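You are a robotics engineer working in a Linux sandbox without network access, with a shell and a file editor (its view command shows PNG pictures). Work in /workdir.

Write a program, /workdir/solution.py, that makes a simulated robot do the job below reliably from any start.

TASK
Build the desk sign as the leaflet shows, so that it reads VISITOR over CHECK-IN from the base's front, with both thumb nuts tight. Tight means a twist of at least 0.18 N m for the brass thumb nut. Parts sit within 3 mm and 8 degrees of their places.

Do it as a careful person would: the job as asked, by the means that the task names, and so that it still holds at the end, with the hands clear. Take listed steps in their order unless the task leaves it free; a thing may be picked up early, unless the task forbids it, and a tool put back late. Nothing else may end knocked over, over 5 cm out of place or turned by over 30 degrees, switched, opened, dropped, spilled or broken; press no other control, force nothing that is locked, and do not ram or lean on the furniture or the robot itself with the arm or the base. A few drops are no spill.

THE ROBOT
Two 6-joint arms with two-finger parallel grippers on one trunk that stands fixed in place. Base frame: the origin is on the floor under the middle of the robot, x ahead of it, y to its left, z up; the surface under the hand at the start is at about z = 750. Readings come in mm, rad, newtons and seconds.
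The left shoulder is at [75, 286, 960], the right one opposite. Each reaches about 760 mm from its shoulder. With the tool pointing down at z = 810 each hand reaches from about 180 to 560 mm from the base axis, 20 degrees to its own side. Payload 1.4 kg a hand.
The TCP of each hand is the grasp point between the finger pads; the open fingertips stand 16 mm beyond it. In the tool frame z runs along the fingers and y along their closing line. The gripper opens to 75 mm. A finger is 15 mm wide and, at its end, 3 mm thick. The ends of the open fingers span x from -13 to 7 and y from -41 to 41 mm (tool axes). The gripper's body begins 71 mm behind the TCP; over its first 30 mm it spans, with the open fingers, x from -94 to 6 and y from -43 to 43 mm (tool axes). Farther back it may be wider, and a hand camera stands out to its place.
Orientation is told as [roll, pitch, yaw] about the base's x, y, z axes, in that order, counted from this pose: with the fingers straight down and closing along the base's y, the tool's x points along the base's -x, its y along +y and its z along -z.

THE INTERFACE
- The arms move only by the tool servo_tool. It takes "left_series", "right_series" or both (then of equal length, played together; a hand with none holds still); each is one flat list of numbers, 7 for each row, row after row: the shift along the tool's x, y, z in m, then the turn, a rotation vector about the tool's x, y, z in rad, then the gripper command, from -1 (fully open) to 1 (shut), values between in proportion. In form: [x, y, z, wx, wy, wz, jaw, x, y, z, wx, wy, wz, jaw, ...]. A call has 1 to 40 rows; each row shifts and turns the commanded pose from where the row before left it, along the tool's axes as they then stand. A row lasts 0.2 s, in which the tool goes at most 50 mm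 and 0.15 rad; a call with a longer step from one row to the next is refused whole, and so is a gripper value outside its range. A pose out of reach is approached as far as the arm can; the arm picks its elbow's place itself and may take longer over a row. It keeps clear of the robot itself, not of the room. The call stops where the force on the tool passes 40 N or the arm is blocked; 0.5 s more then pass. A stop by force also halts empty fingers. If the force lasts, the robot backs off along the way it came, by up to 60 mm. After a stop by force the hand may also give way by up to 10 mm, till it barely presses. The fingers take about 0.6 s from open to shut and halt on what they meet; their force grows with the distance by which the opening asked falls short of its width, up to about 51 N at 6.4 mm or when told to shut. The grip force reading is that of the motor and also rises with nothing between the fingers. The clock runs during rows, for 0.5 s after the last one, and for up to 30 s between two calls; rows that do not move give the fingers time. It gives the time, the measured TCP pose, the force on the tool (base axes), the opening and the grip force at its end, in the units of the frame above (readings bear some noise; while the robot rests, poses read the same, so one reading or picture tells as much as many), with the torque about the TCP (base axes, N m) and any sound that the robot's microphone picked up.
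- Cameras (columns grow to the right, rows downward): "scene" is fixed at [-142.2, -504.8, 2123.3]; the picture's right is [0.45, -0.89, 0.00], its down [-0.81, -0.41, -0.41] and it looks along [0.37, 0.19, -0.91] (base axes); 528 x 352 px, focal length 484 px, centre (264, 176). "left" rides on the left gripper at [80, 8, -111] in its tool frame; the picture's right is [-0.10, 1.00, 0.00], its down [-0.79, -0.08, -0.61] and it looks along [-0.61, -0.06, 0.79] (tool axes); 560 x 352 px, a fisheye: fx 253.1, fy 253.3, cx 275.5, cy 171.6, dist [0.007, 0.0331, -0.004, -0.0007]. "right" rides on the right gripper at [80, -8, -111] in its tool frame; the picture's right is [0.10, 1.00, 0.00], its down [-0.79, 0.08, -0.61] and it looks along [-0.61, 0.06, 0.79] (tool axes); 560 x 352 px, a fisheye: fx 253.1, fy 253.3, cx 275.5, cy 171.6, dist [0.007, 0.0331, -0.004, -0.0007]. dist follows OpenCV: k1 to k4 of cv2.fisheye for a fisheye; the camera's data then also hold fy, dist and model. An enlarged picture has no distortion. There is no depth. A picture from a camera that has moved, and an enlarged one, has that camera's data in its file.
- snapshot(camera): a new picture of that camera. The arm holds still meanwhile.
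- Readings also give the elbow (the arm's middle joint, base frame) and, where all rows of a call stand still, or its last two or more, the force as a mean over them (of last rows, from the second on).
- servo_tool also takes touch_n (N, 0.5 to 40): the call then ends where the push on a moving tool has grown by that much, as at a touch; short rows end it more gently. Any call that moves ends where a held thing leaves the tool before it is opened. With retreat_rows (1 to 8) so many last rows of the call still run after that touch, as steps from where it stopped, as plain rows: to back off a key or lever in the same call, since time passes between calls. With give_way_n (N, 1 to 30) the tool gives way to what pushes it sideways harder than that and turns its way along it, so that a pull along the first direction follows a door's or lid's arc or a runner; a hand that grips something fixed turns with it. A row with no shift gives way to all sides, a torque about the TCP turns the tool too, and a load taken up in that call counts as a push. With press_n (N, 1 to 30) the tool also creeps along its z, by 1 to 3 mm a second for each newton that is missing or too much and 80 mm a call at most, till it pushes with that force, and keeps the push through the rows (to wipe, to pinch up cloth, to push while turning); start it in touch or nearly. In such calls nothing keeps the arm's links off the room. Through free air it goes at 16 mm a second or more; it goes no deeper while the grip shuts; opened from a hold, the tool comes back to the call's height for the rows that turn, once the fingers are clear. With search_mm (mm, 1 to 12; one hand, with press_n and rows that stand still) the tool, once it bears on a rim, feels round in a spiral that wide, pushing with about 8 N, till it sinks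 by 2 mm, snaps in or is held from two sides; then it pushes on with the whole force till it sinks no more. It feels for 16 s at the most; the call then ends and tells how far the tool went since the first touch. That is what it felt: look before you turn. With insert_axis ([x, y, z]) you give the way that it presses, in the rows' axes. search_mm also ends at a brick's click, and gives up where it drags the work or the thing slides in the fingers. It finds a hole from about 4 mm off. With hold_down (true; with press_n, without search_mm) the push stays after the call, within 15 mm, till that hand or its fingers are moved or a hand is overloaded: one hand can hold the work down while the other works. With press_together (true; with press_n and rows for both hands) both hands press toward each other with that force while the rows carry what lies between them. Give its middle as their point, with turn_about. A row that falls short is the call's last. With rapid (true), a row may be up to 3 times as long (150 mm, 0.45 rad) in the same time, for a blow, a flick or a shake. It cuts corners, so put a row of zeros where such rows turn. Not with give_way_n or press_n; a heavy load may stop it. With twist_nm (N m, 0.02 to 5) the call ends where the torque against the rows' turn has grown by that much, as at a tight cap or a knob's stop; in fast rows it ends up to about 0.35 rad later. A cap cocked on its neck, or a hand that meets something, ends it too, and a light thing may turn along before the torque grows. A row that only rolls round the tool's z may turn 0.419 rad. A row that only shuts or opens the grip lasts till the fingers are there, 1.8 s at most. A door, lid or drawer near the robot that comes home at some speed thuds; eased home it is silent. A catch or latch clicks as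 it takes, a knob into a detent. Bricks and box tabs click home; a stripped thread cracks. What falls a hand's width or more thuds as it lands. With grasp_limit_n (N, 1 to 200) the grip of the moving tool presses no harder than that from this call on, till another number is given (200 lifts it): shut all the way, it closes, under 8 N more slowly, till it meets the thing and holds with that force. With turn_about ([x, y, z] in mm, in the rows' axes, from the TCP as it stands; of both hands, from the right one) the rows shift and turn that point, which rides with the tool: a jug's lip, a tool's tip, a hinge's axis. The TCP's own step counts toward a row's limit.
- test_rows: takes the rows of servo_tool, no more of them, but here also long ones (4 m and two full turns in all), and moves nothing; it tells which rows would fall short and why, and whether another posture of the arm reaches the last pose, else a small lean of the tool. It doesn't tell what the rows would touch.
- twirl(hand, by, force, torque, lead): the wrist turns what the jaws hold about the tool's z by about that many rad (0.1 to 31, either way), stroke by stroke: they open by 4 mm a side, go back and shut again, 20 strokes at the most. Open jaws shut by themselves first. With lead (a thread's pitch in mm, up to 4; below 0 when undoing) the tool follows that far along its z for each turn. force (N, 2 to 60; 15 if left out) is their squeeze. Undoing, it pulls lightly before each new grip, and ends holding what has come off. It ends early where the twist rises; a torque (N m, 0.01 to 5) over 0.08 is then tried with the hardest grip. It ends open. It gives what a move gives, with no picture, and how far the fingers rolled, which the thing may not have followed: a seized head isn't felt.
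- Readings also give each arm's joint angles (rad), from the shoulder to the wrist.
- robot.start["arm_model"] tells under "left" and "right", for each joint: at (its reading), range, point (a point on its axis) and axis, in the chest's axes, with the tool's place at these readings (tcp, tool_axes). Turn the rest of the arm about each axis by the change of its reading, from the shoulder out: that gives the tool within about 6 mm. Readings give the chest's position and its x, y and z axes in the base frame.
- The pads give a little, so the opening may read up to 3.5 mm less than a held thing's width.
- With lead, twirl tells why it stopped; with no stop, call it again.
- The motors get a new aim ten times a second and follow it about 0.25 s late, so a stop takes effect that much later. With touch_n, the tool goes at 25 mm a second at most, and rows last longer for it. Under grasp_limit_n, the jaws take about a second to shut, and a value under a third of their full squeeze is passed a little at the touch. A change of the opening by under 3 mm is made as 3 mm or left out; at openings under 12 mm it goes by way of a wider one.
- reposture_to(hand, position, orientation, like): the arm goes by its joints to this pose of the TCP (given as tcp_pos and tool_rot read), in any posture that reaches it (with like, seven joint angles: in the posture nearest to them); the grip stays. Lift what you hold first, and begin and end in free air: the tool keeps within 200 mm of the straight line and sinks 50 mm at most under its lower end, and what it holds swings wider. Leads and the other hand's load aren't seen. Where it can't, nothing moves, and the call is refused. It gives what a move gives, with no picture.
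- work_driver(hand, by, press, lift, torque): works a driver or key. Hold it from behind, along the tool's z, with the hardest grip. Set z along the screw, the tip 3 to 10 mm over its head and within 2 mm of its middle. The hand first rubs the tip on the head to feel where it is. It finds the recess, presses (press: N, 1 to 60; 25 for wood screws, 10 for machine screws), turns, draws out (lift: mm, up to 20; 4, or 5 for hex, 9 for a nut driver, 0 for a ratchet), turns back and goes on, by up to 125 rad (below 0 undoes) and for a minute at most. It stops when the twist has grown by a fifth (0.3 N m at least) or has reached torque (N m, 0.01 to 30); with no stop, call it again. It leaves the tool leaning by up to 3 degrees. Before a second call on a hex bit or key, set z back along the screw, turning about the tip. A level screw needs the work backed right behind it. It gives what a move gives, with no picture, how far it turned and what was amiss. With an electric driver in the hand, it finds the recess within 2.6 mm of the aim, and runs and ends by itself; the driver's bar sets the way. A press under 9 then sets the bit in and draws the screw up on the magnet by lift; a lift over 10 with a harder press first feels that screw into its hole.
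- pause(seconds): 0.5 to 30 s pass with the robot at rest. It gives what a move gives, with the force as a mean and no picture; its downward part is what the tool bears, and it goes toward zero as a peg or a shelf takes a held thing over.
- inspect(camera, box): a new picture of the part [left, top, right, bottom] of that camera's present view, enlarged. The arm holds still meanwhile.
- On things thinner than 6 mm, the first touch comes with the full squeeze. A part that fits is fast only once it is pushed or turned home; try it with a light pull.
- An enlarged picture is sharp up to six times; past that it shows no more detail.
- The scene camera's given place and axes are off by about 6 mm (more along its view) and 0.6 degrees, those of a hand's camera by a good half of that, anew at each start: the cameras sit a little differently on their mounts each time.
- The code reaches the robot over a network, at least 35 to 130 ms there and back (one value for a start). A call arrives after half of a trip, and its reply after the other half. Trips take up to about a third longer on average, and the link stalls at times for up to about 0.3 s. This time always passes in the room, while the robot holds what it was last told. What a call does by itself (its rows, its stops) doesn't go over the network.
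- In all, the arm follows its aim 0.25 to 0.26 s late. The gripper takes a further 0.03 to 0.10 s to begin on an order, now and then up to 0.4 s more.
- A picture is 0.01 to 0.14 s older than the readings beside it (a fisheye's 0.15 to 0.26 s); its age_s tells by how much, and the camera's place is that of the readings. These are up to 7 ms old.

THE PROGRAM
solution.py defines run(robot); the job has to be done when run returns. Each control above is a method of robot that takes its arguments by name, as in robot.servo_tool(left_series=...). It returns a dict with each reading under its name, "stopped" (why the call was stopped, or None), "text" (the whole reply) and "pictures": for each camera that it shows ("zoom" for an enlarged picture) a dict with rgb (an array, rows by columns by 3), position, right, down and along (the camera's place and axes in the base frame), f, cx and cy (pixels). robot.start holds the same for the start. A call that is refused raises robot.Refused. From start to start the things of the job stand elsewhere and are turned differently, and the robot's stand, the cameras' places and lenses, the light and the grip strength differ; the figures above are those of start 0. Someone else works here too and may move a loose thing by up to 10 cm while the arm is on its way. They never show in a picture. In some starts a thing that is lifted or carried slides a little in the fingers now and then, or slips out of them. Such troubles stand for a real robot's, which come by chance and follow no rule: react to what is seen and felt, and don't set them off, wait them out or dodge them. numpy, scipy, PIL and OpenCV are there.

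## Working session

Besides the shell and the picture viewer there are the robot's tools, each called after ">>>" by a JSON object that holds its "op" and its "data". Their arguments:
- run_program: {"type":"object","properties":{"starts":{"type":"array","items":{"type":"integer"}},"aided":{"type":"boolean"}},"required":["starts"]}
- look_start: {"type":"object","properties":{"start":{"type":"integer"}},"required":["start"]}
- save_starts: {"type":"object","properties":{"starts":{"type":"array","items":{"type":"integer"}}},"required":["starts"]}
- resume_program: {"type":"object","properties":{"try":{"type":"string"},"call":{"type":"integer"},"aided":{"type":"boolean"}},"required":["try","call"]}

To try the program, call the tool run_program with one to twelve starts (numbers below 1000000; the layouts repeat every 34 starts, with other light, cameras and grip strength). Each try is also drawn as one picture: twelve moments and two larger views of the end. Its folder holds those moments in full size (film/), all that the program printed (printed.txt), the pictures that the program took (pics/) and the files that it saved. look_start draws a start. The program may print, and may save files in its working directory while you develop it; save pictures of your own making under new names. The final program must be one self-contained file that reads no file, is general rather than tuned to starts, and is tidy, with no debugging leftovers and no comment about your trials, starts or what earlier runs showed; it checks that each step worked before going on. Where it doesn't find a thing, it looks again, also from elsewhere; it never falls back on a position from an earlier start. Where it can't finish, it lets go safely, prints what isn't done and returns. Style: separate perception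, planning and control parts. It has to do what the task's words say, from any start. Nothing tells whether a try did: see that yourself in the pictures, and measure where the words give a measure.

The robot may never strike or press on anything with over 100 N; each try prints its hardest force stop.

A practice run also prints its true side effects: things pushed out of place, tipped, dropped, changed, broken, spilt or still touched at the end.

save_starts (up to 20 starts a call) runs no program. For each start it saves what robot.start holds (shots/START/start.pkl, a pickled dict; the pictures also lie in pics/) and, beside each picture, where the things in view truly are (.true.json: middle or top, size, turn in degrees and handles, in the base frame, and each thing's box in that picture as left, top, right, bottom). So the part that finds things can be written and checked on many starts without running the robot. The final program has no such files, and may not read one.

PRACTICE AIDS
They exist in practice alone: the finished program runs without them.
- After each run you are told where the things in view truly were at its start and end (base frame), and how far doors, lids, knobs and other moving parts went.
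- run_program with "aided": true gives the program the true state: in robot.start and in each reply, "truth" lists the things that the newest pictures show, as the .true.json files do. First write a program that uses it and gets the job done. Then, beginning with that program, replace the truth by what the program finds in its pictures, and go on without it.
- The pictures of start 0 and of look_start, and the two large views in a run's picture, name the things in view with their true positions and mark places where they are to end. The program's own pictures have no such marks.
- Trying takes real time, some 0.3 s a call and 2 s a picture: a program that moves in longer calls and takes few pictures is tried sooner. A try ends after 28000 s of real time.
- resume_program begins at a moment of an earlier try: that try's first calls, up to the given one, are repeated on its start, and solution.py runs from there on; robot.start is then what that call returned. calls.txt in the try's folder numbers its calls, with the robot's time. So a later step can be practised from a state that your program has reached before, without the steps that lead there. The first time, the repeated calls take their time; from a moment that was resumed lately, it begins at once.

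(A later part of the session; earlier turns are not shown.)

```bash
def read_posture(arm, place):
    """The joints for a place given as x, y, z and yaw, pitch, roll in degrees."""
    return arm.backward(tool_down(place[:3], *np.array(place[3:]) * DEG))


def survey_postures(arm, attempt):
    """High postures from which one arm sees its half of the desk; others at each attempt."""
    change = np.array([0.1 * np.sin(2.2 * attempt), 0, 0.03 * (attempt % 3), 0, 0, 0])
    postures = [read_posture(arm, place) + change for place in SURVEY[arm.side]]
    return [joints * [1, 1, 1, 1, 1, 1 - 0.25 * (attempt % 2)] for joints in postures]


def face_target(tile, used):
    """A tile's letter face, to be seen from ahead, and not again from the places used."""
    return Target(tile, transform(tile.pose, face_points(GLYPH_HALF)[::22, ::24].reshape(-1, 3)),
                  -tile.pose[:3, 0], (0.4, 1.0), used, 15 * DEG)


def spot_target(thing, place, size, used):
    """What is at a place, to be seen aslant from above, and from another side than before."""
    return Target(thing, place + np.r_[circle(size, 4, 4), [(0, 0, 4)]], UP, (0.55, 0.93), used, 40 * DEG)


class Lookouts:
    """Postures all over the desk from which one arm's camera can look."""

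    def __init__(self, arm, lens, base):
        self.arm, self.lens = arm, lens
        reaches = [arm.backward(tool_down((60 + out, arm.foot[1], height), 0, pitch * DEG))
                   for out in (170, 250, 330, 400, 460, 520) for height in (860, 940)
                   for pitch in (-25, 0, 20)]
        postures = np.array([joints + np.array([azimuth, 0, 0, 0, 0, spin]) * DEG for joints in reaches
                             for azimuth in range(-72, 73, 12) for spin in range(-108, 109, 36)])
        postures = postures[joint_room(postures) > 0.05]
        tools = np.array([arm.true_tool(joints) for joints in postures])
        x, y = tools[:, :2, 3].T
        keep = (x > 170) & (x < base.place[0] + 190) & (np.abs(y - base.place[1]) < 520)
        keep &= y * np.sign(arm.foot[1]) > -220
        self.postures, self.cameras = postures[keep], tools[keep] @ arm.true_mount()

    def worths(self, target):
        """How well each lookout shows a target, if nothing is in between."""
        eyes, middle = self.cameras[:, :3, 3], target.points.mean(0)
        local = np.einsum("npi,nij->npj", target.points - eyes[:, None], self.cameras[:, :3, :3])
        good = self.lens.shows_at("open", self.lens.pixels(local))[0].all(1)
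        good &= (unit(local)[..., 2] > 0.68).all(1)
        ways, distance = unit(eyes - middle), np.linalg.norm(eyes - middle, axis=1)
        facing = ways @ target.normal
        good &= (facing > target.facing[0]) & (facing < target.facing[1]) & (distance < 520)
        for eye in target.used:
            good &= ways @ unit(eye - middle) < np.cos(target.apart)
        return good * (1 + np.minimum(facing, 0.7) * 250 / np.maximum(distance, 200))

    def choose(self, targets, scene, joints):
        """The best lookout for these targets: its score, its posture and the targets it shows."""
        worths = np.array([self.worths(target) for target in targets]).T
        effort = (np.abs(self.postures - joints) * [0.4, 0.3, 0.3, 0.2, 0.2, 0.15]).max(1)
        hopes = np.where(worths.any(1), worths.sum(1) - effort, -np.inf)
        obstacles, best = Obstacles(scene.things()), (-np.inf, None, [])
        for k in np.argsort(-hopes)[:300]:
            if hopes[k] <= best[0]:
                break
            if obstacles.allow(self.arm, self.postures[k], gripper_points(MAX_GAP), 30.0):
                view = self.lens.seen_from(self.postures[k])
                shown = [i for i in np.flatnonzero(worths[k])
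                         if not view.hidden(targets[i].points, scene.things(targets[i].thing), 1.5).any()]
                score = worths[k, shown].sum() - effort[k]
                if shown and score > best[0]:
                    best = score, self.postures[k], [targets[i] for i in shown]
        return best
''')
E
cat > src/75_grasps.py <<'E'


# ======================================================================================
# Planning: grasps, and changes of grasp by way of the desk
# ======================================================================================

Grasp = namedtuple("Grasp", "tool width cost")
Stage = namedtuple("Stage", "release rest cost")
STEEPEST, STAGE_COST, TYPICAL_SQUEEZE = -0.5, 12.0, 1.2
GRIPPER_HULL = gripper_points(30)[ConvexHull(gripper_points(30)).vertices]


def grasp_frame(closing, approach, tip):
    """The tool's pose with the fingertips' middle at `tip`."""
    return frame(np.c_[np.cross(closing, approach), closing, approach], tip - 16 * approach)


def tile_grasps():
    """Grasps across each pair of faces, from all around, deep and shallow."""
    grasps = []
    for axis, flip, angle in itertools.product(range(3), (1, -1), np.arange(0, 360, 10) * DEG):
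        closing = flip * np.eye(3)[axis]
        approach = np.roll([0, np.cos(angle), np.sin(angle)], axis)
        for aside in (0, -13, 13) if axis < 2 and abs(approach[2]) < 0.9 else (0,):
            aim, slope = aside * UP, np.maximum(np.abs(approach), 1e-9)
            before, beyond = (((TILE / 2 + way * aim * np.sign(approach)) / slope).min() for way in (1, -1))
            for bite, cost in ((24, 0.0), (17, 0.5), (9.5, 2.0), (6.5, 3.5)):
                if bite < before + beyond + 1 and (bite > 7 or before < 10):
                    tool = grasp_frame(closing, approach, aim + (bite - before) * approach)
                    grasps.append(Grasp(tool, TILE[axis], cost + 0.5 * axis + abs(aside) / 30))
    return grasps


def nut_grasps():
    """Grasps across the head, from above, from below and from the side."""
    grasps = []
    for angle in np.arange(0, 360, 10) * DEG:
        approach = np.array([np.sin(angle), 0, np.cos(angle)])
        for beyond, cost in ((6.5, 0.0), (3.5, 1.0), (1.0, 2.5)):
            tool = grasp_frame(np.array([0, 1, 0]), approach, 2.5 * UP + beyond * approach)
            grasps.append(Grasp(tool, 2 * NUT_HEAD[0], cost))
    return grasps


def rail_grasps():
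    """Grasps across a rail near its right end, with the camera on that end's side."""
    return [Grasp(shift(0, -along, depth) @ frame(rot_x(tilt * DEG) @ rot_z(np.pi / 2) @ FINGERS_DOWN)
                  @ shift(0, 0, -16), 28.0, abs(along - 115) / 12 + abs(tilt) / 20 + cost)
            for along in (70, 85, 100, 115, 124) for tilt in (-10, 0, 10, 20, 30)
            for depth, cost in ((-6, 0.0), (-2, 1.0), (2.5, 3.0))]


GRASPS = {Tile: tile_grasps(), Nut: nut_grasps(), Rail: rail_grasps()}

# How a part may be let go on the desk, how it then rests, and the changes of grasp still due.
RESTS = {
    Tile: [(np.eye(3), np.eye(3), 0.0),
           *((turn(way * np.pi / 2),) * 2 + (1.0,) for turn in (rot_x, rot_y) for way in (-1, 1))],
    Nut: [(np.eye(3), np.eye(3), 0.0), *((rot_y(way * 15 * DEG), np.eye(3), 0.2) for way in (-1, 1)),
          *((rot_y(way * angle * DEG), rot_y(way * np.pi / 2), due)
            for way in (-1, 1) for angle, due in ((90, 1.0), (102, 1.2)))],
    Rail: [(np.eye(3), np.eye(3), 0.0)]}


def open_gap(grasp):
    return round(min(grasp.width + 18, MAX_GAP))


def rough_costs(arm, tools):
    """About how awkward these poses of the tool are, minding only the arm and the desk."""
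    costs = np.full(tools.shape[:-2], np.inf)
    steep = tools[..., 2, 2] < STEEPEST
    tools = tools[steep]
    height = (tools[:, 2, :3] @ GRIPPER_HULL.T).min(1, initial=np.inf) + tools[:, 2, 3] - DESK
    room = joint_room(arm.rough_joints(tools))
    cost = 3 * (1 + tools[:, 2, 2]) + 0.1 / np.maximum(room, 0.02) + np.maximum(
        6 / np.maximum(height, TIGHT), TYPICAL_SQUEEZE)
    costs[steep] = np.where((room > 0.02) & (height > TIGHT), cost, np.inf)
    return costs


def grasp_cost(arm, tool, grasp, obstacles):
    """How awkward it is to take or leave a thing with the tool at a pose; inf if impossible."""
    room = np.inf
    for way in (tool, backed(tool, APPROACH), raised(tool, LIFT)):
        joints = arm.joints_for(way, margin=0.05)
        if tool[2, 2] > STEEPEST or joints is None or not obstacles.allow_links(arm, joints):
            return np.inf
        room = min(room, joint_room(joints))
    opened, closed = gripper_points(open_gap(grasp)), gripper_points(round(grasp.width))
    checks = [(tool, opened), (tool, closed), *((backed(tool, d), opened) for d in (12, 30, 50, APPROACH)),
              (raised(tool, 15), closed), (raised(tool, LIFT), closed)]
    clear = 12.0
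    for way, points in checks:
        clear = obstacles.clearance(transform(way, points), clear)
        if clear < TIGHT:
            return np.inf
    return 3 * (1 + tool[2, 2]) + 6 / clear + 0.1 / room


def free_spots(scene, thing):
    """Places on the bare desk with room around them, spread out, as (cost, place)."""
    spots = level_grid(DESK, 12.0).reshape(-1, 3)
    spots = spots[(spots[:, :2] @ scene.extent[:, :2].T + scene.extent[:, 2]).max(1) < -25]
    low, high = (np.min([other.distance(spots + height * UP) for other in scene.things(thing)
                         if other.corners[:, 2].max() > DESK + height], 0) for height in (2, 95))
    costs = np.where(low > 32, 60 / np.clip(low, 32, 90) + 80 / np.clip(high, 20, 160), np.inf)
    chosen = []
    while np.isfinite(costs.min()):
        chosen.append((costs.min(), spots[costs.argmin()]))
        costs[np.linalg.norm(spots - chosen[-1][1], axis=1) < 60] = np.inf
    return chosen


def stages(scene, thing, obstacles):
    """The ways in which a thing can be left on the desk."""
    corners = transform(inverse(thing.pose), thing.corners)

    def on_desk(axes, spot):
        return frame(axes, spot - (corners @ axes[2]).min() * UP)

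    found = [Stage(on_desk(rot_z(yaw) @ release, spot), on_desk(rot_z(yaw) @ rest, spot),
                   cost + np.linalg.norm(spot - thing.place) / 400 + STAGE_COST * (1 + due))
             for cost, spot in free_spots(scene, thing) for release, rest, due in RESTS[type(thing)]
             for yaw in np.arange(0, 360, 30) * DEG]
    if isinstance(thing, Rail):
        points = load_points(thing, shift(0, 0, 8))
        found = [s for s in found if obstacles.clearance(transform(s.rest, points), 8.0) > 7.5]
    return found


class Transfer:
    """Plans how a thing gets into a grasp that suits a goal, by way of the desk if need be.

    `goal(arm, grasp)` tells how awkward a grasp is for what is to be done with the thing.
    All choices are first rated roughly; the most promising are then rated exactly."""

    def __init__(self, scene, thing, arms, goal):
        self.thing, self.obstacles = thing, Obstacles(scene.things(thing))
        self.holds = [(arm, grasp) for arm in arms for grasp in GRASPS[type(thing)]]
        self.goals = np.array([goal(*hold) for hold in self.holds])
        self.finals = np.flatnonzero(np.isfinite(self.goals))
        self.stages = stages(scene, thing, self.obstacles)

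    @staticmethod
    def _rough(holds, poses):
        return np.array([rough_costs(arm, poses @ grasp.tool) for arm, grasp in holds]).reshape(
            len(holds), *poses.shape[:-2])

    def _take(self, hold, pose):
        """The cost of taking the thing at a pose, and the alias with which it is lowest."""
        (arm, grasp), best = hold, (np.inf, None)
        rough = self._rough([hold], pose @ np.array(self.thing.aliases))[0]
        for k in np.argsort(rough):
            if rough[k] < best[0]:
                cost = grasp_cost(arm, pose @ self.thing.aliases[k] @ grasp.tool, grasp, self.obstacles)
                best = (cost, self.thing.aliases[k]) if cost < best[0] else best
        return best[0] + grasp.cost, best[1]

    def _takings(self, rows, poses):
        """The rough costs of taking the thing with these holds at these poses."""
        holds = [self.holds[row] for row in rows]
        own = np.array([grasp.cost for _, grasp in holds])
        return self._rough(holds, poses[:, None] @ np.array(self.thing.aliases)).min(2) + own[:, None]

    def _onward(self, pose, rough):
        """The cost of going on from a stage straight to the goal."""
        best = 1.2 * STAGE_COST
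        for k in np.argsort(rough)[:8]:
            if rough[k] < best:
                row = self.finals[k]
                best = min(best, self._take(self.holds[row], pose)[0] + self.goals[row] - self.goals.min())
        return best

    def _best(self, holds, takings, goals, take):
        """The best hold's number, and the stage for it, which is None if it suits the goal."""
        releases, rests = (np.array([stage[k] for stage in self.stages]).reshape(-1, 4, 4) for k in (0, 1))
        own = np.array([stage.cost for stage in self.stages])
        least = self.goals.min() if len(self.finals) else 0.0
        finals = self._takings(self.finals, rests) + self.goals[self.finals, None] - least
        onward = np.r_[own + finals.min(0, initial=1.2 * STAGE_COST), 0.0]
        leavings = np.c_[self._rough(holds, releases), goals - least]
        exact = {("onward", len(own)), *(("leave", row, len(own)) for row in range(len(holds)))}
        for _ in range(3000 if len(holds) else 0):
            totals = takings[:, None] + leavings + onward
            row, column = np.unravel_index(totals.argmin(), totals.shape)
            due = [key for key in (("take", row), ("leave", row, column), ("onward", column))
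                   if key not in exact]
            if not np.isfinite(totals[row, column]):
                break
            if not due:
                return row, [*self.stages, None][column]
            exact.add(due[0])
            arm, grasp = holds[row]
            if due[0][0] == "take":
                takings[row] = take(holds[row])
            elif due[0][0] == "leave":
                leavings[row, column] = grasp_cost(arm, releases[column] @ grasp.tool, grasp, self.obstacles)
            else:
                onward[column] = own[column] + self._onward(rests[column], finals[:, column])
        raise Trouble(f"there is no way to handle {self.thing.name}", self.thing)

    def first_hold(self, direct=True):
        """The arm, the grasp and the alias with which to take the thing where it lies."""
        pose = self.thing.pose
        takings = self._takings(range(len(self.holds)), pose[None])[:, 0]
        rows = np.flatnonzero(np.isfinite(takings))
        goals = self.goals[rows] if direct else np.full(len(rows), np.inf)
        row, _ = self._best([self.holds[row] for row in rows], takings[rows], goals,
                            lambda hold: self._take(hold, pose)[0])
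        hold = self.holds[rows[row]]
        return *hold, self._take(hold, pose)[1]

    def stage_for(self, arm, grasp):
        """Where to leave the thing that is held with this grasp."""
        return self._best([(arm, grasp)], np.zeros(1), np.full(1, np.inf), lambda hold: 0.0)[1]


# ======================================================================================
# Planning: the parts' places
# ======================================================================================

TILT_ACROSS, TILT_ALONG = 11 * DEG, 4.5 * DEG


class Slot:
    """A tile's place. The tile goes in leaning to the left and to one side (`side` is 1 away
    from the reader, -1 toward), so that one corner leads. That corner's place is told from
    the slot's own corner: inward across the slot, inward along it, and up from the rim."""

    def __init__(self, host, index, side=1):
        self.host, self.index, self.side = host, index, side
        self.ways = np.array([-side, -1, 1])
        self.lead = np.array([side, 1, -1]) * TILE / 2
        self.rim = np.array([0, slot_y(index, len(host.row)), host.height])
        self.corner = self.rim - self.ways * (*SLOT_SIZE, 0) / 2

    @property
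    def seat(self):
        return self.host.pose @ shift(*self.rim + (TILE[2] / 2 - SLOT_DEPTH) * UP)

    def leaning(self, place, lean=1.0):
        """The tile's pose with its leading corner at a place, and that share of the full lean."""
        axes = rot_y(lean * self.side * TILT_ACROSS) @ rot_x(-lean * TILT_ALONG)
        return self.host.pose @ frame(axes, self.corner + self.ways * place) @ shift(*-self.lead)

    def place_of(self, pose):
        """The place of the leading corner of a tile with this pose."""
        return (transform(inverse(self.host.pose) @ pose, self.lead) - self.corner) * self.ways

    def direction(self, vector):
        return self.host.pose[:3, :3] @ (self.ways * vector)

    def cost(self, arm, grasp, obstacles):
        """How awkward a grasp is for putting a tile in; the camera has to be on the right."""
        x, y, z = grasp.tool[:3, :3].T
        tip = transform(grasp.tool, (0, 0, 16))
        if abs(y[0]) < 0.95 or x[1] > -0.6 or z[1] < -0.2 or not -6 < tip[2] < 19:
            return np.inf
        poses = [self.leaning((3, 3, -3)), self.leaning((0.6, 0.6, -SLOT_DEPTH), 0.0)]
        return sum(grasp_cost(arm, pose @ grasp.tool, grasp, obstacles) for pose in poses)


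def rail_cost(arm, grasp, rail, base, obstacles):
    """How awkward a grasp is for putting a rail over the posts."""
    tools = [base.pose @ shift(0, 0, height) @ grasp.tool for height in (rail.seat, POST_TIP + 15)]
    if arm.joints_for(tools[1], margin=0.08) is None:
        return np.inf
    return grasp_cost(arm, tools[0], grasp, obstacles)


def stroke_yaws(arm, tip):
    """The yaws, clockwise, through which an arm can turn the tool about a post's tip."""
    yaws = heading(tip - arm.foot) + np.arange(112, -113, -8) * DEG
    free = [all(arm.joints_for(tool_down(tip + height * UP, yaw), margin=0.1) is not None
                for height in (5, 35)) for yaw in yaws]
    runs, count = ndimage.label(free)
    return max((yaws[runs == k + 1] for k in range(count)), key=len, default=yaws[:0])


def nut_cost(grasp, yaws):
    """How awkward a grasp is for screwing a nut on, with an arm that has these yaws."""
    upright = grasp.tool[2, 2] < -np.cos(6 * DEG) and np.hypot(*grasp.tool[:2, 3]) < 5
    return 60 / len(yaws) if upright and len(yaws) > 14 else np.inf
E
python build.py && python -c "
import sol; print({k.__name__:len(v) for k,v in sol.GRASPS.items()}, len(sol.gripper_points(30)), len(sol.GRIPPER_HULL))"
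```

```text
{'Tile': 1128, 'Nut': 108, 'Rail': 75} 2344 28
```

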